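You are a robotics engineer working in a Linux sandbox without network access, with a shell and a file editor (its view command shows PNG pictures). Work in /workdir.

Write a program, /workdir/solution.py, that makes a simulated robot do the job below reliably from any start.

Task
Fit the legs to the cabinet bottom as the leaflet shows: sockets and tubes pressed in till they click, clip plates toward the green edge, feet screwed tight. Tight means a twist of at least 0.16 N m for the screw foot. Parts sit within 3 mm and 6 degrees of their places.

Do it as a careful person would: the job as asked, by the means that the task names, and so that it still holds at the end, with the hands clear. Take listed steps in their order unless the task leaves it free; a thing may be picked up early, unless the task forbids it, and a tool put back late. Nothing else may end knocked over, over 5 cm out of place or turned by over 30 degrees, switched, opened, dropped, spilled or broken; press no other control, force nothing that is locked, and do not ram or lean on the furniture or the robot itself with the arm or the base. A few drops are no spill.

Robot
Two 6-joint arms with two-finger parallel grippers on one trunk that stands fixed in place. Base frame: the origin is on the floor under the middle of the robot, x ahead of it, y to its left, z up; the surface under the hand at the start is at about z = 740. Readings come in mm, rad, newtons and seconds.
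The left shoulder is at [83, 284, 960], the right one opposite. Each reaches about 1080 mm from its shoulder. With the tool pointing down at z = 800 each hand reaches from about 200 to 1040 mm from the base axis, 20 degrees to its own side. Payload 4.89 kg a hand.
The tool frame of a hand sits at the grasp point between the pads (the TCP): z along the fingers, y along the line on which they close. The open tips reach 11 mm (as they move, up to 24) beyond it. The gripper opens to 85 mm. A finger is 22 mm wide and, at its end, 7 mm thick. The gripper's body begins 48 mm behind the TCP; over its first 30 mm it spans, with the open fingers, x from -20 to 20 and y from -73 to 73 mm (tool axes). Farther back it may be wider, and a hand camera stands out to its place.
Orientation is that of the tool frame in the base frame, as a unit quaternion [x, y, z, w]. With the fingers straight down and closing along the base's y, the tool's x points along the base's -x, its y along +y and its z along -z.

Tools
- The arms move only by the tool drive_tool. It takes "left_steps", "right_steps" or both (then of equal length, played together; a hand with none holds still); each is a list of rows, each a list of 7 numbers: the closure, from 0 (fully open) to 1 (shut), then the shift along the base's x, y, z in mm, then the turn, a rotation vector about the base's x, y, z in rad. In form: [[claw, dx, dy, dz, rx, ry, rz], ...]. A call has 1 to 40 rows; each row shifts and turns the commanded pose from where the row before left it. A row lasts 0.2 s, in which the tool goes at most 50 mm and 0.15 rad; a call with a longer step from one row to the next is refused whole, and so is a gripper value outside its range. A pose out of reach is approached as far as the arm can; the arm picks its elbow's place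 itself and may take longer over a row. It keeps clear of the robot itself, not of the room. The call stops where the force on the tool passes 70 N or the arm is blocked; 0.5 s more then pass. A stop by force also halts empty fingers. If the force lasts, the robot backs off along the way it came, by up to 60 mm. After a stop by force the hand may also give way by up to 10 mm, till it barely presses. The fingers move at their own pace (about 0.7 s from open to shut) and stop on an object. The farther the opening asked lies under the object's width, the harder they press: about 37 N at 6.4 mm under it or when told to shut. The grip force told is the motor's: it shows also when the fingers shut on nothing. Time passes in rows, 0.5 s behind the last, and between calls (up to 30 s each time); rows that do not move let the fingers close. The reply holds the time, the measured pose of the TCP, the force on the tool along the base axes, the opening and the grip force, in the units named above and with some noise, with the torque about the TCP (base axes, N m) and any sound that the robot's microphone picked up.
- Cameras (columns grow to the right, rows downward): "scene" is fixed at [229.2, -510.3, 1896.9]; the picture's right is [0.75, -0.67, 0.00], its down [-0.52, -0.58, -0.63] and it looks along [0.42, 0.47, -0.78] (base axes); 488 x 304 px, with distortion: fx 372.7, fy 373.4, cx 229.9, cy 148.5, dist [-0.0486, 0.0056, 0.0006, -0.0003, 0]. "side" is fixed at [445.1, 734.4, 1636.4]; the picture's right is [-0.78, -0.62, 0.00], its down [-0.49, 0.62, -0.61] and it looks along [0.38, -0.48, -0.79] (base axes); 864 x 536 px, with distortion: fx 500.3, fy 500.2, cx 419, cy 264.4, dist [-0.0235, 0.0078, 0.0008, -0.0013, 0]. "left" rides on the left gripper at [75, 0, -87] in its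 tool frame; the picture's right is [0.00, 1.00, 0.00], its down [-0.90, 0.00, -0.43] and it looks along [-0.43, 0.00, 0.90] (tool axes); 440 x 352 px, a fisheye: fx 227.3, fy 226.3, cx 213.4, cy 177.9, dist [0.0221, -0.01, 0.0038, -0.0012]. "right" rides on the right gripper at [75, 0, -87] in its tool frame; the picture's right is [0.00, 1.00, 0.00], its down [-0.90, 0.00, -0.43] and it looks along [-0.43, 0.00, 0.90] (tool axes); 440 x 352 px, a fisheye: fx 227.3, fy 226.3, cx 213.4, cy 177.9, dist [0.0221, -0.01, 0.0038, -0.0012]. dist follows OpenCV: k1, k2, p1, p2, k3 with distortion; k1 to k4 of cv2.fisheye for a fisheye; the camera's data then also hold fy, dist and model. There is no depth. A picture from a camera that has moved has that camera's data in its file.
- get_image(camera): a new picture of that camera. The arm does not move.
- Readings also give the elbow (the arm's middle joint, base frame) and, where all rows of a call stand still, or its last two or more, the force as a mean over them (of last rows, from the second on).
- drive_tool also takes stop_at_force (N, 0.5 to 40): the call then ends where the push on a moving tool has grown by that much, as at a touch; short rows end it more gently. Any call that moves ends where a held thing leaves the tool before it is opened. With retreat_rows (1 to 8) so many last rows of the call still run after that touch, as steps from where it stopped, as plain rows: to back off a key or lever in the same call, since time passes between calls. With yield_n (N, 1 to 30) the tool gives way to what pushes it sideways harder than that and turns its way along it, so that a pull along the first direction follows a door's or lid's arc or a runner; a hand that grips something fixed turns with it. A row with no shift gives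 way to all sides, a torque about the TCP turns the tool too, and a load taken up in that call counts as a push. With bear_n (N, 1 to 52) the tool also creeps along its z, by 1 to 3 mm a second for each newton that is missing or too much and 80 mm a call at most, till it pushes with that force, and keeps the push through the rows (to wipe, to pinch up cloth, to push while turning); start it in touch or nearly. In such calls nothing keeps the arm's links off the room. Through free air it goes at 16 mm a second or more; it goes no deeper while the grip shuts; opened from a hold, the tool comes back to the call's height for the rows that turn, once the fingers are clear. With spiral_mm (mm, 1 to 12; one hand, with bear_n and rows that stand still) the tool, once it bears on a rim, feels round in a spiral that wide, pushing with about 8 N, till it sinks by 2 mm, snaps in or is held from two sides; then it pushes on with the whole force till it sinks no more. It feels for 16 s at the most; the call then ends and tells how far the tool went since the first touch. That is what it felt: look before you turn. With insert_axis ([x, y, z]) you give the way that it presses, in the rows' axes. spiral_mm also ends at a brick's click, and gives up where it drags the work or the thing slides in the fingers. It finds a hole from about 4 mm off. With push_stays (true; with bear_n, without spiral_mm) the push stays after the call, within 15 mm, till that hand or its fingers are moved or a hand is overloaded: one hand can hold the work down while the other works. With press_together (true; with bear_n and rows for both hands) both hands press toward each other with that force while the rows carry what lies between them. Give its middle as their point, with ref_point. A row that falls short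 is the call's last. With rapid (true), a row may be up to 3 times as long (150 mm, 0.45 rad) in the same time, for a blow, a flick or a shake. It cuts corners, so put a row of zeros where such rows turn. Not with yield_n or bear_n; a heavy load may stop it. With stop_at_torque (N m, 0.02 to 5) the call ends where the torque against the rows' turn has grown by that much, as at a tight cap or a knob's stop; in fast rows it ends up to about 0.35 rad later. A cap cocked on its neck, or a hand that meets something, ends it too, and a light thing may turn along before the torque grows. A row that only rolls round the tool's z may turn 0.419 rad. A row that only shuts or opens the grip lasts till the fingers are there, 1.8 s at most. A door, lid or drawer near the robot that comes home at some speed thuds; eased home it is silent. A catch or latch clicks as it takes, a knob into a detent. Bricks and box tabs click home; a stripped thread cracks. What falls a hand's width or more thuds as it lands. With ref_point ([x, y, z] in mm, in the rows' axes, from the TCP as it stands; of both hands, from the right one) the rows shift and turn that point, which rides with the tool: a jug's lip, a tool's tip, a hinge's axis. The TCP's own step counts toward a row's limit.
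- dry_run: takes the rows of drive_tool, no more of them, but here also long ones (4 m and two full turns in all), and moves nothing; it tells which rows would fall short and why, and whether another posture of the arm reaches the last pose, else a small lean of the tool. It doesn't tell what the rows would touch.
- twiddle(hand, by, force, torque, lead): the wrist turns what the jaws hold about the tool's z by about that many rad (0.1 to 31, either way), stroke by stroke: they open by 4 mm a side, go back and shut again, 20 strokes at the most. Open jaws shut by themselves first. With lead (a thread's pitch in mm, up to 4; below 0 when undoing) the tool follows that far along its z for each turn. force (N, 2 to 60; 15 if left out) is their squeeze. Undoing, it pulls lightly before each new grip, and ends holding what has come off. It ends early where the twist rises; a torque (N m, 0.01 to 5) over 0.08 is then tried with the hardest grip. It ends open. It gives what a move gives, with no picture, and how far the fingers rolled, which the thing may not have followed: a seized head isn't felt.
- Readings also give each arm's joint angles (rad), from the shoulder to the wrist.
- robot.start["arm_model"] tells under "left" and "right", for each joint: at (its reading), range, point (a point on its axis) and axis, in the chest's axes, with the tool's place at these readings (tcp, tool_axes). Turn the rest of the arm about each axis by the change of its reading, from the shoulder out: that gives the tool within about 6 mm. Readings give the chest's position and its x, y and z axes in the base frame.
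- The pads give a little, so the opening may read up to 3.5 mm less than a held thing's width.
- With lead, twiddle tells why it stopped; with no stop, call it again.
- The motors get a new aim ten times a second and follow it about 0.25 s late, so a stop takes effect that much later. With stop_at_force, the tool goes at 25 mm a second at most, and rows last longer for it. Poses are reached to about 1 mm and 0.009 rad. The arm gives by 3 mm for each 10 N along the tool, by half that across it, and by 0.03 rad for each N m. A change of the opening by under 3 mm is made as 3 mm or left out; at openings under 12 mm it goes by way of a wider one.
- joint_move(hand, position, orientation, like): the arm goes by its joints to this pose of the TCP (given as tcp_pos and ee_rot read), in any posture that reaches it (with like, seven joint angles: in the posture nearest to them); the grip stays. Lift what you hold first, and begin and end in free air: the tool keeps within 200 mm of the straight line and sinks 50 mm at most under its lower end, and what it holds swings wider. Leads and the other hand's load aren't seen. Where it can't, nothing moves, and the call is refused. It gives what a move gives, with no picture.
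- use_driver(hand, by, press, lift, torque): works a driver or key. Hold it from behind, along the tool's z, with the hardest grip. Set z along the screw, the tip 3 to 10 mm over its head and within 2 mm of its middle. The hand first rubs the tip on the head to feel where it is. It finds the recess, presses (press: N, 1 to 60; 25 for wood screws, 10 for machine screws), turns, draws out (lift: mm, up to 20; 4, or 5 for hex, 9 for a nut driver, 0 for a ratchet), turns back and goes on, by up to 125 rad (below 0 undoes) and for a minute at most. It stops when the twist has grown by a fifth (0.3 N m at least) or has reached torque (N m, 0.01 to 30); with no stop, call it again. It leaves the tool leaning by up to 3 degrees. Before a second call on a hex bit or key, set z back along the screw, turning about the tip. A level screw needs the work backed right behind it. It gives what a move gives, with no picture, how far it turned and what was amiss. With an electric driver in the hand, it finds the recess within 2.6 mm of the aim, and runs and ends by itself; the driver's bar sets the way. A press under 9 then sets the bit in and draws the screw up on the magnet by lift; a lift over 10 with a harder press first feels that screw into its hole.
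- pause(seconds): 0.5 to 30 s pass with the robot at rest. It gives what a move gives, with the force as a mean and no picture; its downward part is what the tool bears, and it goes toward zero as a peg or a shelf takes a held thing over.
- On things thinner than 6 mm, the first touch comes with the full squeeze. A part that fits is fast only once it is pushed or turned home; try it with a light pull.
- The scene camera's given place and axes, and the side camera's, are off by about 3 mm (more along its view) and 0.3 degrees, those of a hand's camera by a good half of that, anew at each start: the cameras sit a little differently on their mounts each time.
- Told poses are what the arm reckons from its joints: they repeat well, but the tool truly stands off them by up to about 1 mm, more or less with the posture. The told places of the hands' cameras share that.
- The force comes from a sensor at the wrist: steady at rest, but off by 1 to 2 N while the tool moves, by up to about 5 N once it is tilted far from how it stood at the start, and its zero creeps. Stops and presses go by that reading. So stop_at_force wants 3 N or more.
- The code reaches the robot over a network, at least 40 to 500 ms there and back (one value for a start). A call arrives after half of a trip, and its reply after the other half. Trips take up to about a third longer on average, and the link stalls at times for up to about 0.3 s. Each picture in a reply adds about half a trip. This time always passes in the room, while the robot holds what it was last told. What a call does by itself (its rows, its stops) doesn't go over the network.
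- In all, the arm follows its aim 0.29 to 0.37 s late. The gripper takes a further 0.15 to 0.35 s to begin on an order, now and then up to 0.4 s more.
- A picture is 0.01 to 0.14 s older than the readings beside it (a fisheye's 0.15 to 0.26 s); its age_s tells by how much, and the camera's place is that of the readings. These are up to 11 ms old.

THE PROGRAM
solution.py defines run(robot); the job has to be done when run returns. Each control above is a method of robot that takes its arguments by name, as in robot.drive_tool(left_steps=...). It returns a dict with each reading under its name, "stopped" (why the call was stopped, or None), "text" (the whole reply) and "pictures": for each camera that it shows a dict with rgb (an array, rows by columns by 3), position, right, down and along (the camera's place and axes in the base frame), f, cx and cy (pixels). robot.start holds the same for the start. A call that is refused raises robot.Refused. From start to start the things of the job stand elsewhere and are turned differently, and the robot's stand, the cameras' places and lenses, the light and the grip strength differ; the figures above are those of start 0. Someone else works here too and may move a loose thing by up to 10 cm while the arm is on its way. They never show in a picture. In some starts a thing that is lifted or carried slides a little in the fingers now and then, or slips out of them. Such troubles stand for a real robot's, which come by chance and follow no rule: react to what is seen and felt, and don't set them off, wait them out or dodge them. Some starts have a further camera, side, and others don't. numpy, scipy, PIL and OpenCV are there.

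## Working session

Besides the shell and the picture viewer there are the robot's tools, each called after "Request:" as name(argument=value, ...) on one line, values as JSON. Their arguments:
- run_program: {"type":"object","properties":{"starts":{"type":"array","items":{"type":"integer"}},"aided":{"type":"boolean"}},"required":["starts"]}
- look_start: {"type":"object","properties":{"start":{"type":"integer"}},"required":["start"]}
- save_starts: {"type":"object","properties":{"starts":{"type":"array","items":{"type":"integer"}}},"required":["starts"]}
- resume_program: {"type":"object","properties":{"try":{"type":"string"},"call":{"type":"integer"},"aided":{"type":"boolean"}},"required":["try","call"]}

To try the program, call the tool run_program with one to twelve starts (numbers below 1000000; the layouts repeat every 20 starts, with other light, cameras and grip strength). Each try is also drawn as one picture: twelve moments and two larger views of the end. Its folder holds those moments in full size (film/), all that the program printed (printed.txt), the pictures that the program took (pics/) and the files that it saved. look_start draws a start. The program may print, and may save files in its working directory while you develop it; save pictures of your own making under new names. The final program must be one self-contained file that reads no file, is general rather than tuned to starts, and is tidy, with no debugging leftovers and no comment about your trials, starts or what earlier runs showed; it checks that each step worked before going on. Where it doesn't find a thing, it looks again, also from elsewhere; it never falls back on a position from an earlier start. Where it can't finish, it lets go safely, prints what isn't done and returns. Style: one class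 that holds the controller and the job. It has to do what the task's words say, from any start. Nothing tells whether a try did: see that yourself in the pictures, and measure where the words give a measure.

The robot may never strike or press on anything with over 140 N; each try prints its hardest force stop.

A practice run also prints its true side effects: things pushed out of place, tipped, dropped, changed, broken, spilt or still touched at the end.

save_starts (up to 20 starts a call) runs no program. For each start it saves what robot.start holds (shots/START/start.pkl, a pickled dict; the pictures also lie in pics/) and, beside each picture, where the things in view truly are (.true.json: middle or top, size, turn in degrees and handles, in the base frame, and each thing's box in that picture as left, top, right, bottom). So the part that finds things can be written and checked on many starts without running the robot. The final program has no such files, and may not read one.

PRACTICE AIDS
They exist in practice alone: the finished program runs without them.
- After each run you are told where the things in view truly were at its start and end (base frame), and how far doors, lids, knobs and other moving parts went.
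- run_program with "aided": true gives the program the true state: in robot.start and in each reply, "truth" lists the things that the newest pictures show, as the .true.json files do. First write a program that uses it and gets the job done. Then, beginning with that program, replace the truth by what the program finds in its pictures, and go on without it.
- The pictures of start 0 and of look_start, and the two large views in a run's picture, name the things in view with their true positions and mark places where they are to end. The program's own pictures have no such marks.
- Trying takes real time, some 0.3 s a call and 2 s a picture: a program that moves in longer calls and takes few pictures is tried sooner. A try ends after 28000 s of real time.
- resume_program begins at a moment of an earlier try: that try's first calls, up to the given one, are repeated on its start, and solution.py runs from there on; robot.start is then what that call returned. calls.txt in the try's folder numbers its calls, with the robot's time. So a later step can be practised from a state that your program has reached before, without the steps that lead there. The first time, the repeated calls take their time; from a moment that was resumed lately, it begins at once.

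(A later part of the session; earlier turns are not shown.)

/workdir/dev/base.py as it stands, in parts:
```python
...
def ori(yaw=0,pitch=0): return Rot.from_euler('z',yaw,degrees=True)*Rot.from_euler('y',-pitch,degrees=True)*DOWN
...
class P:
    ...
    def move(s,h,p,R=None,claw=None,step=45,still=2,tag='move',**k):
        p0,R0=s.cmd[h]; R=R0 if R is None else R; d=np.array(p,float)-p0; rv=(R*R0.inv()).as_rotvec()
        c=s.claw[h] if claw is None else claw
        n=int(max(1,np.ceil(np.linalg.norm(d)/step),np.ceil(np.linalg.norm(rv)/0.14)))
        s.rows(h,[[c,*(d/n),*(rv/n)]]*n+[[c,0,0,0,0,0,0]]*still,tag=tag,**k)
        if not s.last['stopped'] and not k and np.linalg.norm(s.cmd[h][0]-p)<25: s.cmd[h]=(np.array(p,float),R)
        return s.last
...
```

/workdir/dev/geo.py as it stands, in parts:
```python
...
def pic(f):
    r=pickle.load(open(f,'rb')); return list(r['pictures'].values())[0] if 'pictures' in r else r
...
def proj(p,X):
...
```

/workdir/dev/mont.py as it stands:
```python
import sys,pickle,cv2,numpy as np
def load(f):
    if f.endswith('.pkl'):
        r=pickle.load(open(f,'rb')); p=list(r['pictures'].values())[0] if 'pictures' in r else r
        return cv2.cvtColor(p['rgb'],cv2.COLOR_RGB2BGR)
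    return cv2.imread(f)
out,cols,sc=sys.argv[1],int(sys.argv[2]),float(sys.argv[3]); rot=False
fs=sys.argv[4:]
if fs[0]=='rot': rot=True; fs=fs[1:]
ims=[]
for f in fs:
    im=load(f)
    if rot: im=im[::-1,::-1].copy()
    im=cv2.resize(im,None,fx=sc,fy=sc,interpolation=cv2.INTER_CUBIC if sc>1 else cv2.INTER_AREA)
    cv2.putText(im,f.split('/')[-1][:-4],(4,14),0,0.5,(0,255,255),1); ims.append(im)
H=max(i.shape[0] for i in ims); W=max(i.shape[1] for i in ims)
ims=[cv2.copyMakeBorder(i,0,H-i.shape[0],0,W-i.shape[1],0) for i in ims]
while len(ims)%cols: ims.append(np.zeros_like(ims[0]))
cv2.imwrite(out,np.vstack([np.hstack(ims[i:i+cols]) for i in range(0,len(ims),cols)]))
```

View /tmp/m.png

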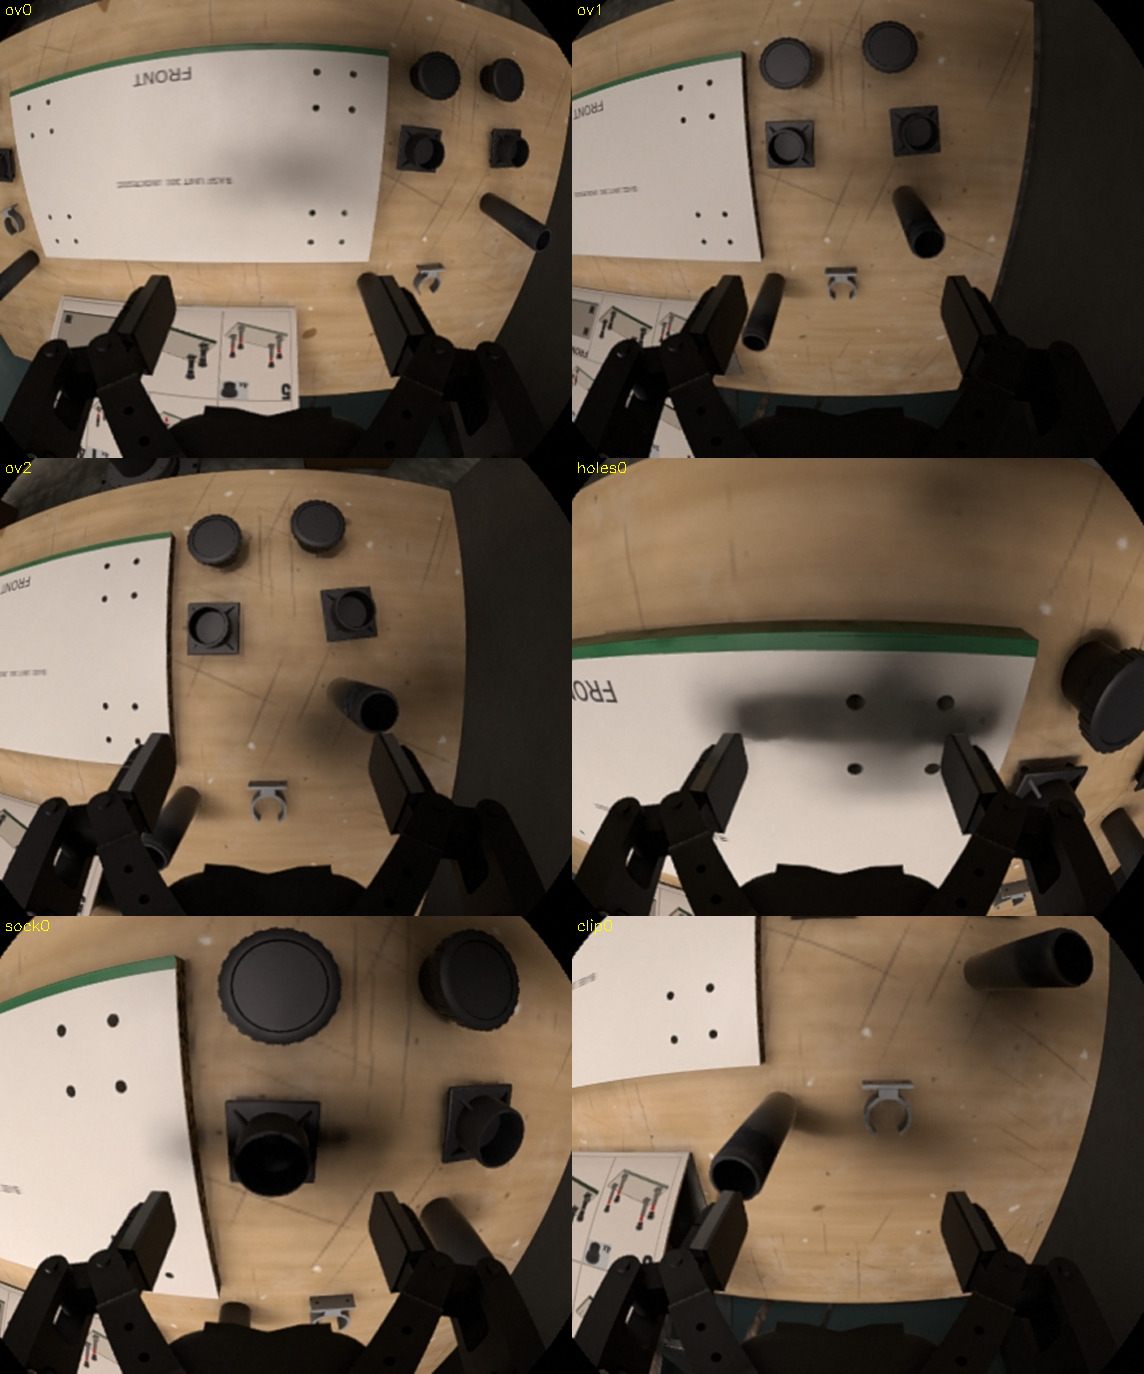

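View /workdir/start0/pics/000_side.png

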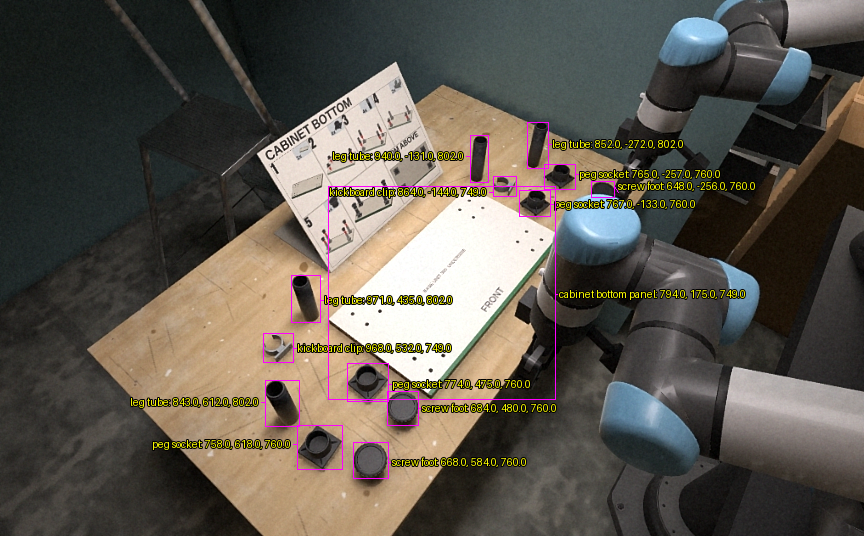

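```bash
cd /workdir; python3 dev/mont.py /tmp/m.png 4 0.9 $(for i in $(seq 0 19); do echo shots/$i/pics/000_left.png; done)
```

```text
(no output)
```

View /tmp/m.png

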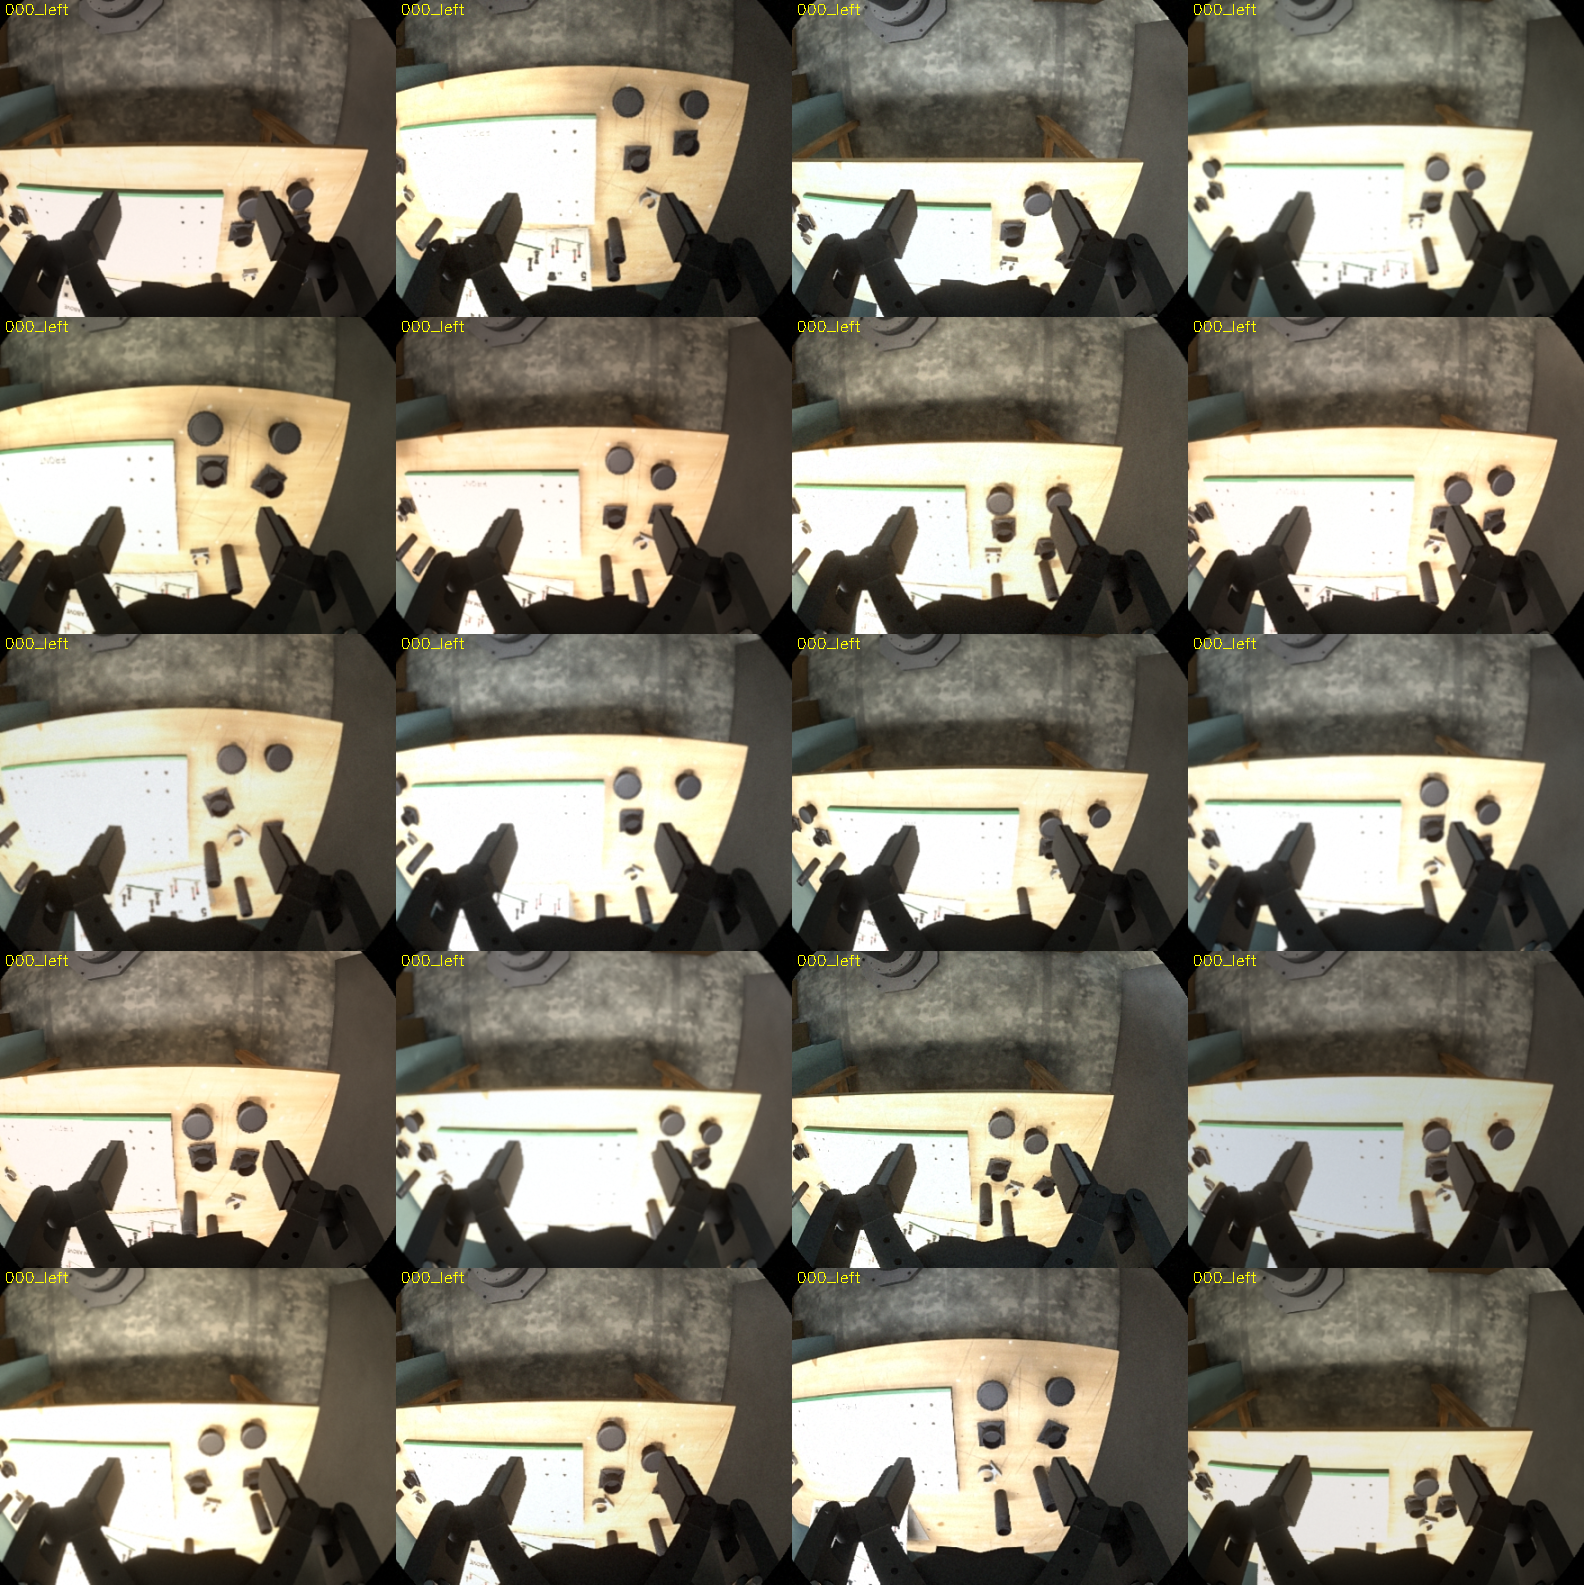

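```bash
cd /workdir; cat dev/base.py > solution.py; cat >> solution.py <<'E'
def run(robot):
    p=P(robot); p.rep=lambda h,t: print(t,h,p.last['stopped']) if p.last['stopped'] or 'reach' in p.last['text'] else None
    V={'left':[(740,280,1030,0,0),(760,480,1000,0,0),(820,500,990,90,0),(890,530,990,0,10),(820,520,990,-90,0)],
       'right':[(720,40,1030,0,0),(760,-130,1000,0,0),(820,-150,990,-90,0),(890,-180,990,0,10),(820,-170,990,90,0)]}
    p.move('right',(520,-170,1050),ori(0))
    for h in ('left','right'):
        for i,v in enumerate(V[h]):
            p.move(h,v[:3],ori(*v[3:]),still=3)
            r=robot.get_image(camera=h); r['state']={k:v for k,v in p.last.items() if k!='pictures'}
            pickle.dump(r,open(f'{h}{i}.pkl','wb'))
        p.move(h,(520,450 if h=='left' else -150,1050),ori(0))
E
```

```text
(no output)
```

Request:
run_program(starts=[1,2,3,6,8,9,12,13,15,16,19], aided=true)

```text
start 1: the program ran to its end; ended at 43 s after 23 calls; force stops 0; side effects: none; picture: runs/009_start1/film.png
truly, at the start (base frame, mm): kickboard clip middle [859.0, 554.0, 749.0], turned -115.0 degrees; kickboard clip middle [877.0, -158.0, 749.0], turned -53.0 degrees; peg socket middle [752.0, 511.0, 760.0], turned -90.0 degrees; leg tube middle [935.0, 474.0, 802.0], turned -68.0 degrees; screw foot middle [633.0, 480.0, 760.0], turned -77.0 degrees; peg socket middle [770.0, -145.0, 760.0], turned -114.0 degrees; leg tube middle [979.0, -70.0, 802.0], turned -103.0 degrees; screw foot middle [641.0, -121.0, 760.0], turned -85.0 degrees; peg socket middle [715.0, 615.0, 760.0], turned -85.0 degrees; leg tube middle [1013.0, 471.0, 802.0], turned -73.0 degrees; screw foot middle [629.0, 613.0, 760.0], turned -109.0 degrees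; peg socket middle [838.0, -280.0, 760.0], turned -86.0 degrees; leg tube middle [938.0, -228.0, 802.0], turned -71.0 degrees; screw foot middle [655.0, -234.0, 760.0], turned -86.0 degrees; cabinet bottom panel middle [794.0, 175.0, 749.0], turned -90.0 degrees
truly, at the end (base frame, mm): kickboard clip middle [859.0, 554.0, 749.0], turned -115.0 degrees; kickboard clip middle [877.0, -158.0, 749.0], turned -53.0 degrees; peg socket middle [752.0, 511.0, 760.0], turned -90.0 degrees; leg tube middle [935.0, 474.0, 802.0], turned -68.0 degrees; screw foot middle [633.0, 480.0, 760.0], turned -77.0 degrees; peg socket middle [770.0, -145.0, 760.0], turned -114.0 degrees; leg tube middle [979.0, -70.0, 802.0], turned -103.0 degrees; screw foot middle [641.0, -121.0, 760.0], turned -85.0 degrees; peg socket middle [715.0, 615.0, 760.0], turned -85.0 degrees; leg tube middle [1013.0, 471.0, 802.0], turned -73.0 degrees; screw foot middle [629.0, 613.0, 760.0], turned -109.0 degrees; peg socket middle [838.0, -280.0, 760.0], turned -86.0 degrees; leg tube middle [938.0, -228.0, 802.0], turned -71.0 degrees; screw foot middle [655.0, -234.0, 760.0], turned -86.0 degrees

start 2: the program ran to its end; ended at 44 s after 23 calls; force stops 0; side effects: none; picture: runs/009_start2/film.png
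truly, at the start (base frame, mm): kickboard clip middle [864.0, 473.0, 749.0], turned -102.0 degrees; kickboard clip middle [860.0, -203.0, 749.0], turned -37.0 degrees; peg socket middle [737.0, 474.0, 760.0], turned -90.0 degrees; leg tube middle [954.0, 525.0, 802.0], turned -72.0 degrees; screw foot middle [639.0, 513.0, 760.0], turned -104.0 degrees; peg socket middle [771.0, -135.0, 760.0], turned -90.0 degrees; leg tube middle [898.0, -121.0, 802.0], turned -86.0 degrees; screw foot middle [693.0, -149.0, 760.0], turned -83.0 degrees; peg socket middle [848.0, 637.0, 760.0], turned -127.0 degrees; leg tube middle [1010.0, 606.0, 802.0], turned -120.0 degrees; screw foot middle [691.0, 614.0, 760.0], turned -101.0 degrees; peg socket middle [759.0, -243.0, 760.0], turned -40.0 degrees; leg tube middle [1020.0, -220.0, 802.0], turned -79.0 degrees; screw foot middle [629.0, -241.0, 760.0], turned -64.0 degrees
truly, at the end (base frame, mm): kickboard clip middle [864.0, 473.0, 749.0], turned -102.0 degrees; kickboard clip middle [860.0, -203.0, 749.0], turned -37.0 degrees; peg socket middle [737.0, 474.0, 760.0], turned -90.0 degrees; leg tube middle [954.0, 525.0, 802.0], turned -72.0 degrees; screw foot middle [639.0, 513.0, 760.0], turned -104.0 degrees; peg socket middle [771.0, -135.0, 760.0], turned -90.0 degrees; leg tube middle [898.0, -121.0, 802.0], turned -86.0 degrees; screw foot middle [693.0, -149.0, 760.0], turned -83.0 degrees; peg socket middle [848.0, 637.0, 760.0], turned -127.0 degrees; leg tube middle [1010.0, 606.0, 802.0], turned -120.0 degrees; screw foot middle [691.0, 614.0, 760.0], turned -101.0 degrees; peg socket middle [759.0, -243.0, 760.0], turned -40.0 degrees; leg tube middle [1020.0, -220.0, 802.0], turned -79.0 degrees;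 screw foot middle [629.0, -241.0, 760.0], turned -64.0 degrees

start 3: the program ran to its end; ended at 47 s after 23 calls; force stops 0; side effects: none; picture: runs/009_start3/film.png
truly, at the start (base frame, mm): kickboard clip middle [841.0, 470.0, 749.0], turned -88.0 degrees; kickboard clip middle [978.0, -60.0, 749.0], turned -50.0 degrees; peg socket middle [768.0, 503.0, 760.0], turned -94.0 degrees; leg tube middle [930.0, 513.0, 802.0], turned -107.0 degrees; screw foot middle [663.0, 499.0, 760.0], turned -108.0 degrees; peg socket middle [754.0, -155.0, 760.0], turned -100.0 degrees; leg tube middle [1027.0, -138.0, 802.0], turned -97.0 degrees; screw foot middle [667.0, -121.0, 760.0], turned -89.0 degrees; peg socket middle [770.0, 590.0, 760.0], turned -94.0 degrees; leg tube middle [839.0, 647.0, 802.0], turned -119.0 degrees; screw foot middle [690.0, 599.0, 760.0], turned -85.0 degrees; peg socket middle [823.0, -275.0, 760.0], turned -93.0 degrees; leg tube middle [937.0, -189.0, 802.0], turned -75.0 degrees; screw foot middle [633.0, -252.0, 760.0], turned -90.0 degrees; cabinet bottom panel middle [794.0, 175.0, 749.0], turned -90.0 degrees
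truly, at the end (base frame, mm): kickboard clip middle [841.0, 470.0, 749.0], turned -88.0 degrees; kickboard clip middle [978.0, -60.0, 749.0], turned -50.0 degrees; peg socket middle [768.0, 503.0, 760.0], turned -94.0 degrees; leg tube middle [930.0, 513.0, 802.0], turned -107.0 degrees; screw foot middle [663.0, 499.0, 760.0], turned -108.0 degrees; peg socket middle [754.0, -155.0, 760.0], turned -100.0 degrees; leg tube middle [1027.0, -138.0, 802.0], turned -97.0 degrees; screw foot middle [667.0, -121.0, 760.0], turned -89.0 degrees; peg socket middle [770.0, 590.0, 760.0], turned -94.0 degrees; leg tube middle [839.0, 647.0, 802.0], turned -119.0 degrees; screw foot middle [690.0, 599.0, 760.0], turned -85.0 degrees; peg socket middle [823.0, -275.0, 760.0], turned -93.0 degrees; leg tube middle [937.0, -189.0, 802.0], turned -75.0 degrees; screw foot middle [633.0, -252.0, 760.0], turned -90.0 degrees

start 6: the program ran to its end; ended at 46 s after 23 calls; force stops 0; side effects: none; picture: runs/009_start6/film.png
truly, at the start (base frame, mm): kickboard clip middle [868.0, 487.0, 749.0], turned -89.0 degrees; kickboard clip middle [822.0, -122.0, 749.0], turned -72.0 degrees; peg socket middle [771.0, 510.0, 760.0], turned -85.0 degrees; leg tube middle [968.0, 500.0, 802.0], turned -65.0 degrees; screw foot middle [685.0, 495.0, 760.0], turned -122.0 degrees; peg socket middle [741.0, -141.0, 760.0], turned -85.0 degrees; leg tube middle [1031.0, -124.0, 802.0], turned -79.0 degrees; screw foot middle [655.0, -134.0, 760.0], turned -68.0 degrees; peg socket middle [840.0, 623.0, 760.0], turned -91.0 degrees; leg tube middle [915.0, 633.0, 802.0], turned -58.0 degrees; screw foot middle [687.0, 620.0, 760.0], turned -66.0 degrees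; peg socket middle [750.0, -275.0, 760.0], turned -69.0 degrees; leg tube middle [951.0, -202.0, 802.0], turned -56.0 degrees; screw foot middle [643.0, -227.0, 760.0], turned -111.0 degrees
truly, at the end (base frame, mm): kickboard clip middle [868.0, 487.0, 749.0], turned -89.0 degrees; kickboard clip middle [822.0, -122.0, 749.0], turned -72.0 degrees; peg socket middle [771.0, 510.0, 760.0], turned -85.0 degrees; leg tube middle [968.0, 500.0, 802.0], turned -65.0 degrees; screw foot middle [685.0, 495.0, 760.0], turned -122.0 degrees; peg socket middle [741.0, -141.0, 760.0], turned -85.0 degrees; leg tube middle [1031.0, -124.0, 802.0], turned -79.0 degrees; screw foot middle [655.0, -134.0, 760.0], turned -68.0 degrees; peg socket middle [840.0, 623.0, 760.0], turned -91.0 degrees; leg tube middle [915.0, 633.0, 802.0], turned -58.0 degrees; screw foot middle [687.0, 620.0, 760.0], turned -66.0 degrees; peg socket middle [750.0, -275.0, 760.0], turned -69.0 degrees; leg tube middle [951.0, -202.0, 802.0], turned -56.0 degrees; screw foot middle [643.0, -227.0, 760.0], turned -111.0 degrees

start 8: the program ran to its end; ended at 45 s after 23 calls; force stops 0; side effects: none; picture: runs/009_start8/film.png
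truly, at the start (base frame, mm): kickboard clip middle [857.0, 544.0, 749.0], turned -129.0 degrees; kickboard clip middle [927.0, -214.0, 749.0], turned -60.0 degrees; peg socket middle [763.0, 492.0, 760.0], turned -65.0 degrees; leg tube middle [890.0, 479.0, 802.0], turned -87.0 degrees; screw foot middle [662.0, 508.0, 760.0], turned -94.0 degrees; peg socket middle [747.0, -153.0, 760.0], turned -95.0 degrees; leg tube middle [857.0, -120.0, 802.0], turned -93.0 degrees; screw foot middle [641.0, -132.0, 760.0], turned -90.0 degrees; peg socket middle [844.0, 628.0, 760.0], turned -86.0 degrees; leg tube middle [1025.0, 572.0, 802.0], turned -85.0 degrees; screw foot middle [656.0, 602.0, 760.0], turned -94.0 degrees; peg socket middle [741.0, -255.0, 760.0], turned -109.0 degrees; leg tube middle [1024.0, -119.0, 802.0], turned -92.0 degrees; screw foot middle [625.0, -236.0, 760.0], turned -105.0 degrees; cabinet bottom panel middle [794.0, 175.0, 749.0], turned -90.0 degrees
truly, at the end (base frame, mm): kickboard clip middle [857.0, 544.0, 749.0], turned -129.0 degrees; kickboard clip middle [927.0, -214.0, 749.0], turned -60.0 degrees; peg socket middle [763.0, 492.0, 760.0], turned -65.0 degrees; leg tube middle [890.0, 479.0, 802.0], turned -87.0 degrees; screw foot middle [662.0, 508.0, 760.0], turned -94.0 degrees; peg socket middle [747.0, -153.0, 760.0], turned -95.0 degrees; leg tube middle [857.0, -120.0, 802.0], turned -93.0 degrees; screw foot middle [641.0, -132.0, 760.0], turned -90.0 degrees; peg socket middle [844.0, 628.0, 760.0], turned -86.0 degrees; leg tube middle [1025.0, 572.0, 802.0], turned -85.0 degrees; screw foot middle [656.0, 602.0, 760.0], turned -94.0 degrees; peg socket middle [741.0, -255.0, 760.0], turned -109.0 degrees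; leg tube middle [1024.0, -119.0, 802.0], turned -92.0 degrees; screw foot middle [625.0, -236.0, 760.0], turned -105.0 degrees

start 9: the program ran to its end; ended at 44 s after 23 calls; force stops 0; side effects: none; picture: runs/009_start9/film.png
truly, at the start (base frame, mm): kickboard clip middle [935.0, 516.0, 749.0], turned -125.0 degrees; kickboard clip middle [853.0, -191.0, 749.0], turned -60.0 degrees; peg socket middle [759.0, 490.0, 760.0], turned -86.0 degrees; leg tube middle [1051.0, 429.0, 802.0], turned -107.0 degrees; screw foot middle [663.0, 469.0, 760.0], turned -92.0 degrees; peg socket middle [762.0, -136.0, 760.0], turned -102.0 degrees; leg tube middle [881.0, -117.0, 802.0], turned -55.0 degrees; screw foot middle [656.0, -130.0, 760.0], turned -76.0 degrees; peg socket middle [845.0, 627.0, 760.0], turned -73.0 degrees; leg tube middle [1022.0, 553.0, 802.0], turned -67.0 degrees; screw foot middle [665.0, 603.0, 760.0], turned -72.0 degrees; peg socket middle [775.0, -282.0, 760.0], turned -68.0 degrees; leg tube middle [890.0, -267.0, 802.0], turned -90.0 degrees; screw foot middle [675.0, -260.0, 760.0], turned -78.0 degrees; cabinet bottom panel middle [794.0, 175.0, 749.0], turned -90.0 degrees
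truly, at the end (base frame, mm): kickboard clip middle [935.0, 516.0, 749.0], turned -125.0 degrees; kickboard clip middle [853.0, -191.0, 749.0], turned -60.0 degrees; peg socket middle [759.0, 490.0, 760.0], turned -86.0 degrees; leg tube middle [1051.0, 429.0, 802.0], turned -107.0 degrees; screw foot middle [663.0, 469.0, 760.0], turned -92.0 degrees; peg socket middle [762.0, -136.0, 760.0], turned -102.0 degrees; leg tube middle [881.0, -117.0, 802.0], turned -55.0 degrees; screw foot middle [656.0, -130.0, 760.0], turned -76.0 degrees; peg socket middle [845.0, 627.0, 760.0], turned -73.0 degrees; leg tube middle [1022.0, 553.0, 802.0], turned -67.0 degrees; screw foot middle [665.0, 603.0, 760.0], turned -72.0 degrees; peg socket middle [775.0, -282.0, 760.0], turned -68.0 degrees; leg tube middle [890.0, -267.0, 802.0], turned -90.0 degrees; screw foot middle [675.0, -260.0, 760.0], turned -78.0 degrees

start 12: the program ran to its end; ended at 41 s after 23 calls; force stops 0; side effects: none; picture: runs/009_start12/film.png
truly, at the start (base frame, mm): kickboard clip middle [915.0, 575.0, 749.0], turned -114.0 degrees; kickboard clip middle [892.0, -145.0, 749.0], turned -33.0 degrees; peg socket middle [756.0, 487.0, 760.0], turned -81.0 degrees; leg tube middle [890.0, 461.0, 802.0], turned -93.0 degrees; screw foot middle [670.0, 475.0, 760.0], turned -79.0 degrees; peg socket middle [769.0, -160.0, 760.0], turned -93.0 degrees; leg tube middle [1039.0, -24.0, 802.0], turned -73.0 degrees; screw foot middle [692.0, -156.0, 760.0], turned -82.0 degrees; peg socket middle [772.0, 578.0, 760.0], turned -98.0 degrees; leg tube middle [996.0, 521.0, 802.0], turned -97.0 degrees; screw foot middle [655.0, 572.0, 760.0], turned -95.0 degrees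; peg socket middle [781.0, -275.0, 760.0], turned -94.0 degrees; leg tube middle [879.0, -270.0, 802.0], turned -125.0 degrees; screw foot middle [676.0, -252.0, 760.0], turned -73.0 degrees
truly, at the end (base frame, mm): kickboard clip middle [915.0, 575.0, 749.0], turned -114.0 degrees; kickboard clip middle [892.0, -145.0, 749.0], turned -33.0 degrees; peg socket middle [756.0, 487.0, 760.0], turned -81.0 degrees; leg tube middle [890.0, 461.0, 802.0], turned -93.0 degrees; screw foot middle [670.0, 475.0, 760.0], turned -79.0 degrees; peg socket middle [769.0, -160.0, 760.0], turned -93.0 degrees; leg tube middle [1039.0, -24.0, 802.0], turned -73.0 degrees; screw foot middle [692.0, -156.0, 760.0], turned -82.0 degrees; peg socket middle [772.0, 578.0, 760.0], turned -98.0 degrees; leg tube middle [996.0, 521.0, 802.0], turned -97.0 degrees; screw foot middle [655.0, 572.0, 760.0], turned -95.0 degrees; peg socket middle [781.0, -275.0, 760.0], turned -94.0 degrees; leg tube middle [879.0, -270.0, 802.0], turned -125.0 degrees; screw foot middle [676.0, -252.0, 760.0], turned -73.0 degrees

start 13: the program ran to its end; ended at 42 s after 23 calls; force stops 0; side effects: none; picture: runs/009_start13/film.png
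truly, at the start (base frame, mm): kickboard clip middle [832.0, 567.0, 749.0], turned -133.0 degrees; kickboard clip middle [847.0, -137.0, 749.0], turned -70.0 degrees; peg socket middle [743.0, 502.0, 760.0], turned -73.0 degrees; leg tube middle [985.0, 516.0, 802.0], turned -79.0 degrees; screw foot middle [633.0, 495.0, 760.0], turned -76.0 degrees; peg socket middle [743.0, -160.0, 760.0], turned -97.0 degrees; leg tube middle [946.0, -167.0, 802.0], turned -110.0 degrees; screw foot middle [639.0, -154.0, 760.0], turned -106.0 degrees; peg socket middle [750.0, 613.0, 760.0], turned -78.0 degrees; leg tube middle [924.0, 507.0, 802.0], turned -111.0 degrees; screw foot middle [663.0, 607.0, 760.0], turned -57.0 degrees; peg socket middle [748.0, -287.0, 760.0], turned -43.0 degrees; leg tube middle [857.0, -286.0, 802.0], turned -99.0 degrees; screw foot middle [651.0, -247.0, 760.0], turned -117.0 degrees; cabinet bottom panel middle [794.0, 175.0, 749.0], turned -90.0 degrees
truly, at the end (base frame, mm): kickboard clip middle [832.0, 567.0, 749.0], turned -133.0 degrees; kickboard clip middle [847.0, -137.0, 749.0], turned -70.0 degrees; peg socket middle [743.0, 502.0, 760.0], turned -73.0 degrees; leg tube middle [985.0, 516.0, 802.0], turned -79.0 degrees; screw foot middle [633.0, 495.0, 760.0], turned -76.0 degrees; peg socket middle [743.0, -160.0, 760.0], turned -97.0 degrees; leg tube middle [946.0, -167.0, 802.0], turned -110.0 degrees; screw foot middle [639.0, -154.0, 760.0], turned -106.0 degrees; peg socket middle [750.0, 613.0, 760.0], turned -78.0 degrees; leg tube middle [924.0, 507.0, 802.0], turned -111.0 degrees; screw foot middle [663.0, 607.0, 760.0], turned -57.0 degrees; peg socket middle [748.0, -287.0, 760.0], turned -43.0 degrees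; leg tube middle [857.0, -286.0, 802.0], turned -99.0 degrees; screw foot middle [651.0, -247.0, 760.0], turned -117.0 degrees

start 15: the program ran to its end; ended at 47 s after 23 calls; force stops 0; side effects: none; picture: runs/009_start15/film.png
truly, at the start (base frame, mm): kickboard clip middle [863.0, 544.0, 749.0], turned -112.0 degrees; kickboard clip middle [901.0, -187.0, 749.0], turned -47.0 degrees; peg socket middle [768.0, 508.0, 760.0], turned -83.0 degrees; leg tube middle [868.0, 471.0, 802.0], turned -70.0 degrees; screw foot middle [679.0, 487.0, 760.0], turned -59.0 degrees; peg socket middle [776.0, -136.0, 760.0], turned -93.0 degrees; leg tube middle [898.0, -117.0, 802.0], turned -116.0 degrees; screw foot middle [682.0, -141.0, 760.0], turned -114.0 degrees; peg socket middle [829.0, 619.0, 760.0], turned -84.0 degrees; leg tube middle [926.0, 491.0, 802.0], turned -92.0 degrees; screw foot middle [684.0, 633.0, 760.0], turned -73.0 degrees; peg socket middle [843.0, -275.0, 760.0], turned -63.0 degrees; leg tube middle [1002.0, -183.0, 802.0], turned -56.0 degrees; screw foot middle [648.0, -239.0, 760.0], turned -106.0 degrees; cabinet bottom panel middle [794.0, 175.0, 749.0], turned -90.0 degrees
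truly, at the end (base frame, mm): kickboard clip middle [863.0, 544.0, 749.0], turned -112.0 degrees; kickboard clip middle [901.0, -187.0, 749.0], turned -47.0 degrees; peg socket middle [768.0, 508.0, 760.0], turned -83.0 degrees; leg tube middle [868.0, 471.0, 802.0], turned -70.0 degrees; screw foot middle [679.0, 487.0, 760.0], turned -59.0 degrees; peg socket middle [776.0, -136.0, 760.0], turned -93.0 degrees; leg tube middle [898.0, -117.0, 802.0], turned -116.0 degrees; screw foot middle [682.0, -141.0, 760.0], turned -114.0 degrees; peg socket middle [829.0, 619.0, 760.0], turned -84.0 degrees; leg tube middle [926.0, 491.0, 802.0], turned -92.0 degrees; screw foot middle [684.0, 633.0, 760.0], turned -73.0 degrees; peg socket middle [843.0, -275.0, 760.0], turned -63.0 degrees; leg tube middle [1002.0, -183.0, 802.0], turned -56.0 degrees; screw foot middle [648.0, -239.0, 760.0], turned -106.0 degrees

start 16: the program ran to its end; ended at 48 s after 23 calls; force stops 0; side effects: none; picture: runs/009_start16/film.png
truly, at the start (base frame, mm): kickboard clip middle [861.0, 527.0, 749.0], turned -107.0 degrees; kickboard clip middle [907.0, -179.0, 749.0], turned -64.0 degrees; peg socket middle [767.0, 490.0, 760.0], turned -65.0 degrees; leg tube middle [1047.0, 465.0, 802.0], turned -56.0 degrees; screw foot middle [646.0, 514.0, 760.0], turned -95.0 degrees; peg socket middle [775.0, -145.0, 760.0], turned -99.0 degrees; leg tube middle [911.0, -115.0, 802.0], turned -97.0 degrees; screw foot middle [687.0, -134.0, 760.0], turned -105.0 degrees; peg socket middle [760.0, 630.0, 760.0], turned -83.0 degrees; leg tube middle [840.0, 652.0, 802.0], turned -109.0 degrees; screw foot middle [631.0, 603.0, 760.0], turned -116.0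 degrees; peg socket middle [765.0, -235.0, 760.0], turned -65.0 degrees; leg tube middle [932.0, -259.0, 802.0], turned -70.0 degrees; screw foot middle [672.0, -286.0, 760.0], turned -72.0 degrees
truly, at the end (base frame, mm): kickboard clip middle [861.0, 527.0, 749.0], turned -107.0 degrees; kickboard clip middle [907.0, -179.0, 749.0], turned -64.0 degrees; peg socket middle [767.0, 490.0, 760.0], turned -65.0 degrees; leg tube middle [1047.0, 465.0, 802.0], turned -56.0 degrees; screw foot middle [646.0, 514.0, 760.0], turned -95.0 degrees; peg socket middle [775.0, -145.0, 760.0], turned -99.0 degrees; leg tube middle [911.0, -115.0, 802.0], turned -97.0 degrees; screw foot middle [687.0, -134.0, 760.0], turned -105.0 degrees; peg socket middle [760.0, 630.0, 760.0], turned -83.0 degrees; leg tube middle [840.0, 652.0, 802.0], turned -109.0 degrees; screw foot middle [631.0, 603.0, 760.0], turned -116.0 degrees; peg socket middle [765.0, -235.0, 760.0], turned -65.0 degrees; leg tube middle [932.0, -259.0, 802.0], turned -70.0 degrees; screw foot middle [672.0, -286.0, 760.0], turned -72.0 degrees

start 19: the program ran to its end; ended at 42 s after 23 calls; force stops 0; side effects: none; picture: runs/009_start19/film.png
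truly, at the start (base frame, mm): kickboard clip middle [852.0, 537.0, 749.0], turned -113.0 degrees; kickboard clip middle [810.0, -179.0, 749.0], turned -98.0 degrees; peg socket middle [768.0, 495.0, 760.0], turned -80.0 degrees; leg tube middle [964.0, 377.0, 802.0], turned -84.0 degrees; screw foot middle [688.0, 506.0, 760.0], turned -79.0 degrees; peg socket middle [737.0, -144.0, 760.0], turned -83.0 degrees; leg tube middle [932.0, -166.0, 802.0], turned -83.0 degrees; screw foot middle [653.0, -150.0, 760.0], turned -79.0 degrees; peg socket middle [775.0, 576.0, 760.0], turned -89.0 degrees; leg tube middle [928.0, 528.0, 802.0], turned -125.0 degrees; screw foot middle [687.0, 628.0, 760.0], turned -72.0 degrees; peg socket middle [729.0, -247.0, 760.0], turned -73.0 degrees; leg tube middle [990.0, -194.0, 802.0], turned -75.0 degrees; screw foot middle [634.0, -260.0, 760.0], turned -114.0 degrees; cabinet bottom panel middle [794.0, 175.0, 749.0], turned -90.0 degrees
truly, at the end (base frame, mm): kickboard clip middle [852.0, 537.0, 749.0], turned -113.0 degrees; kickboard clip middle [810.0, -179.0, 749.0], turned -98.0 degrees; peg socket middle [768.0, 495.0, 760.0], turned -80.0 degrees; leg tube middle [964.0, 377.0, 802.0], turned -84.0 degrees; screw foot middle [688.0, 506.0, 760.0], turned -79.0 degrees; peg socket middle [737.0, -144.0, 760.0], turned -83.0 degrees; leg tube middle [932.0, -166.0, 802.0], turned -83.0 degrees; screw foot middle [653.0, -150.0, 760.0], turned -79.0 degrees; peg socket middle [775.0, 576.0, 760.0], turned -89.0 degrees; leg tube middle [928.0, 528.0, 802.0], turned -125.0 degrees; screw foot middle [687.0, 628.0, 760.0], turned -72.0 degrees; peg socket middle [729.0, -247.0, 760.0], turned -73.0 degrees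; leg tube middle [990.0, -194.0, 802.0], turned -75.0 degrees; screw foot middle [634.0, -260.0, 760.0], turned -114.0 degrees
```

```bash
cd /workdir; python3 dev/mont.py /tmp/m.png 5 0.85 runs/009_start19/left?.pkl runs/009_start19/right?.pkl runs/009_start12/left?.pkl runs/009_start12/right?.pkl
```

```text
(no output)
```

View /tmp/m.png

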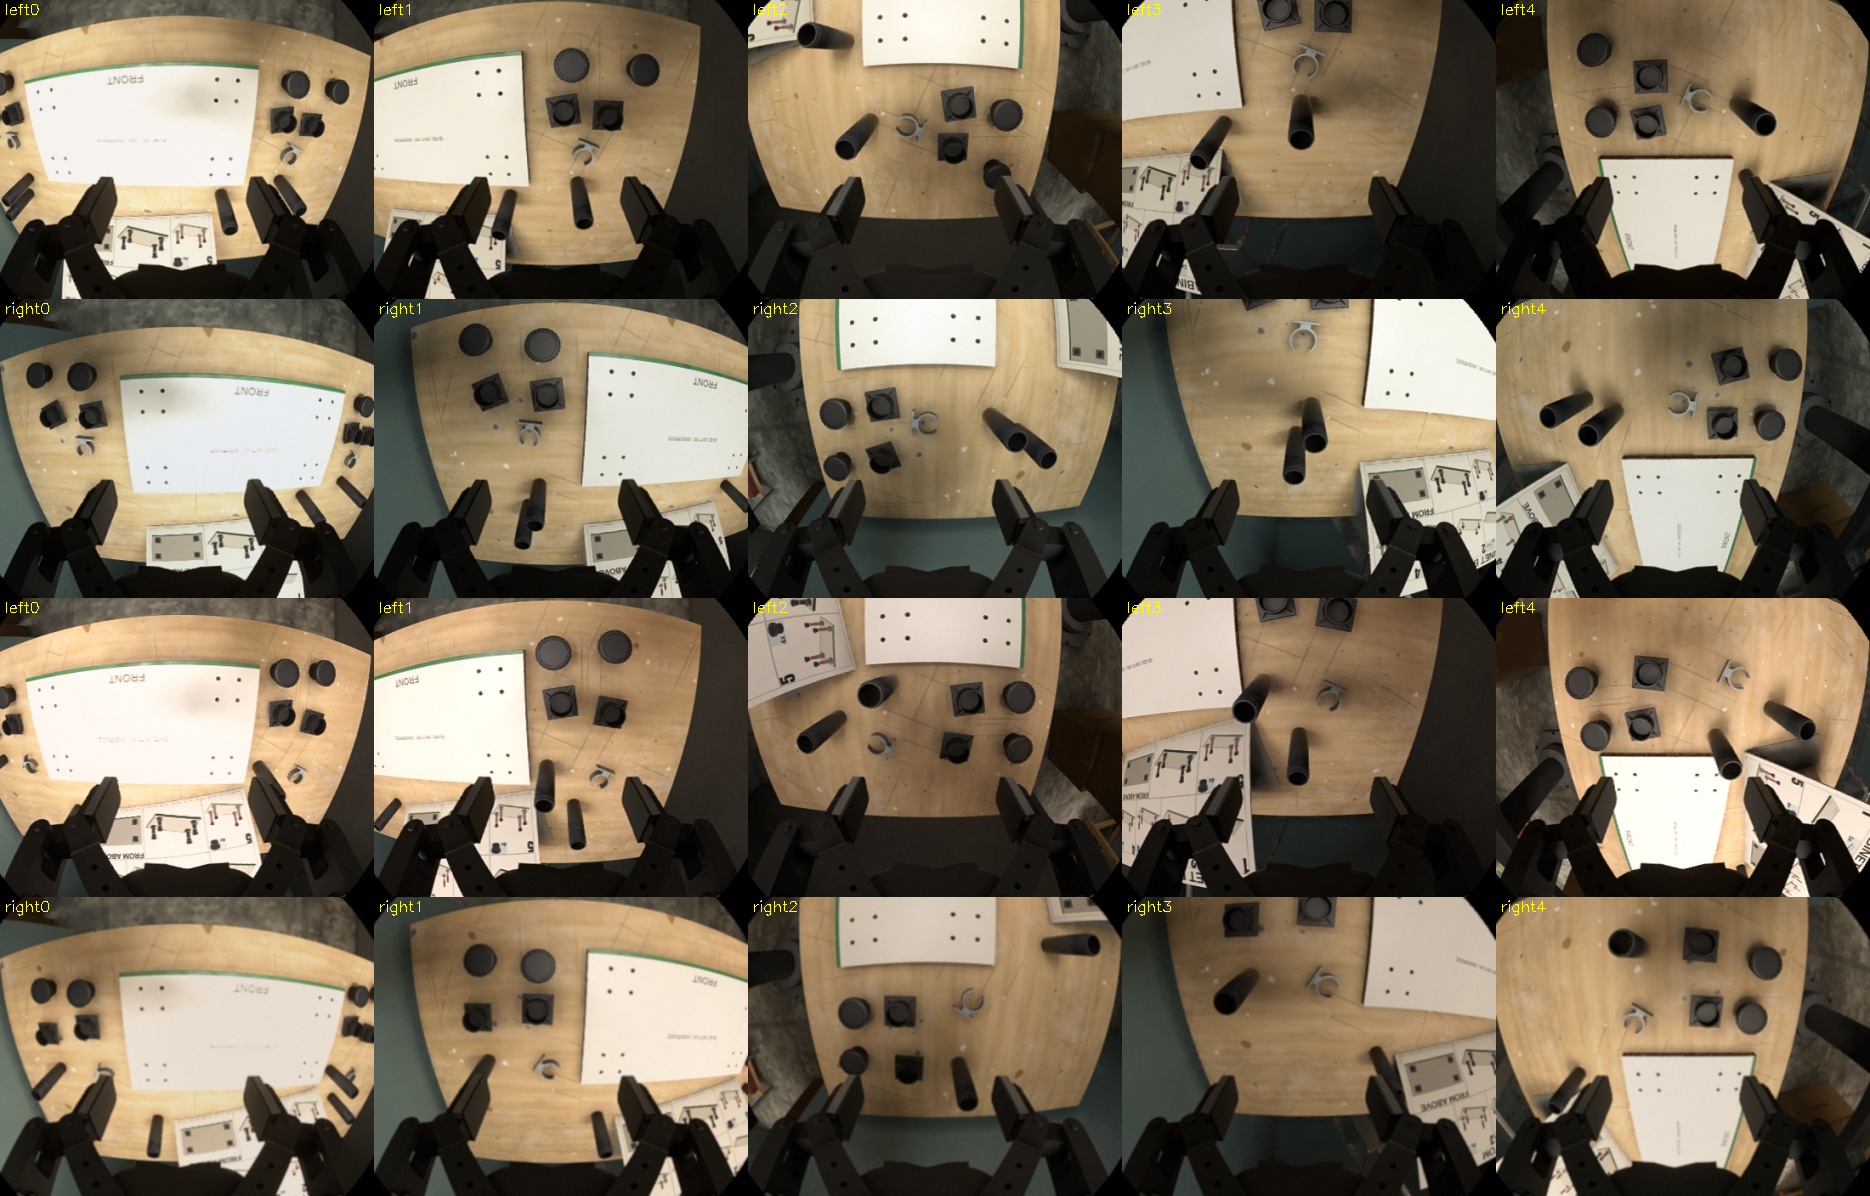

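```bash
cd /workdir; cat > /tmp/a.py <<'E'
import sys; sys.path.insert(0,'dev')
from geo import *
ims=[]
for s,n in ((19,'left2'),(12,'right1'),(8,'left1'),(16,'right2')):
    p=pic(f'runs/009_start{s}/{n}.pkl'); a=p['rgb'].astype(np.float32)
    b=cv2.GaussianBlur(a,(0,0),.7)
    w=np.log((b[...,0]+8)/(b[...,2]+8))
    g=b.mean(2)
    ims.append(np.hstack([p['rgb'][...,::-1],cv2.applyColorMap(np.clip((w+.2)*255/1.0,0,255).astype(np.uint8),cv2.COLORMAP_JET),cv2.applyColorMap(np.clip((b[...,0]-b[...,2]+20)*2,0,255).astype(np.uint8),cv2.COLORMAP_JET)]))
cv2.imwrite('/tmp/m.png',np.vstack(ims))
import glob
for d in sorted(glob.glob('runs/009_start*')):
  for n in ('left1','right1','right0'):
    r=pickle.load(open(f'{d}/{n}.pkl','rb')); p=pic(f'{d}/{n}.pkl'); a=p['rgb']
    def at(X):
        u,v=proj(p,np.array(X,float)).round().astype(int); return np.median(a[v-1:v+2,u-1:u+2].reshape(-1,3),0).astype(int)
    y=365 if 'left' in n else -15
    f=[t for t in r['truth'] if 'foot' in t['name'] and abs(t['centre'][1]-y)<300][0]['centre']
    print(d[-7:],n,'panel',at([800,y,758]),'wood',at([620,y,740]),'foot',at([f[0],f[1],780]),'green',at([665,y,758]))
E
python3 /tmp/a.py
```

```text
_start1 left1 panel [254 254 246] wood [225 191 141] foot [72 69 65] green [146 168 129]
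_start1 right1 panel [255 255 255] wood [225 194 153] foot [98 97 95] green [196 218 199]
_start1 right0 panel [255 255 255] wood [182 157 122] foot [39 40 40] green [157 172 152]
start12 left1 panel [255 254 240] wood [225 182 137] foot [94 88 84] green [138 167 133]
start12 right1 panel [248 233 216] wood [207 169 124] foot [77 70 65] green [134 154 121]
start12 right0 panel [235 224 211] wood [181 147 106] foot [50 46 43] green [ 90 115  81]
start13 left1 panel [235 239 235] wood [208 179 137] foot [67 65 62] green [137 147 114]
start13 right1 panel [251 241 232] wood [227 186 138] foot [83 76 70] green [149 172 134]
start13 right0 panel [255 248 241] wood [207 168 123] foot [38 36 34] green [104 134  95]
start15 left1 panel [198 202 201] wood [175 147 112] foot [66 64 62] green [116 135 114]
start15 right1 panel [255 255 243] wood [238 193 143] foot [101  92  86] green [158 173 131]
start15 right0 panel [255 255 255] wood [225 180 131] foot [56 52 49] green [117 139  99]
start16 left1 panel [255 255 255] wood [249 205 146] foot [79 72 66] green [194 210 174]
start16 right1 panel [254 254 254] wood [254 237 172] foot [129 123 112] green [187 221 173]
start16 right0 panel [255 255 255] wood [255 222 160] foot [80 75 69] green [181 208 164]
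start19 left1 panel [244 238 222] wood [192 162 118] foot [70 68 64] green [124 143 116]
start19 right1 panel [227 227 217] wood [185 160 120] foot [71 70 67] green [114 145 111]
start19 right0 panel [232 235 236] wood [161 139 101] foot [31 32 30] green [ 78 110  79]
_start2 left1 panel [255 254 255] wood [232 204 165] foot [73 75 77] green [157 187 158]
_start2 right1 panel [251 245 241] wood [200 168 133] foot [78 76 76] green [165 185 166]
_start2 right0 panel [255 255 255] wood [203 172 131] foot [48 48 49] green [ 96 130 102]
_start3 left1 panel [246 247 241] wood [205 180 138] foot [68 69 68] green [129 162 135]
_start3 right1 panel [251 252 251] wood [204 179 141] foot [97 97 97] green [134 165 135]
_start3 right0 panel [255 255 255] wood [192 169 130] foot [48 49 50] green [ 94 122  90]
_start6 left1 panel [248 251 237] wood [216 179 129] foot [83 77 71] green [155 171 133]
_start6 right1 panel [255 255 255] wood [241 198 143] foot [105  96  86] green [155 180 135]
_start6 right0 panel [255 255 255] wood [203 165 119] foot [49 45 41] green [104 137  96]
_start8 left1 panel [255 255 255] wood [235 198 149] foot [80 74 70] green [152 174 139]
_start8 right1 panel [255 254 255] wood [237 199 147] foot [98 92 87] green [152 179 135]
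_start8 right0 panel [255 255 254] wood [223 186 136] foot [47 43 40] green [112 144  98]
_start9 left1 panel [254 255 254] wood [214 188 150] foot [89 89 92] green [153 184 164]
_start9 right1 panel [248 250 249] wood [202 179 145] foot [84 85 87] green [125 161 136]
_start9 right0 panel [246 246 249] wood [179 157 126] foot [39 40 42] green [ 87 125  97]
```

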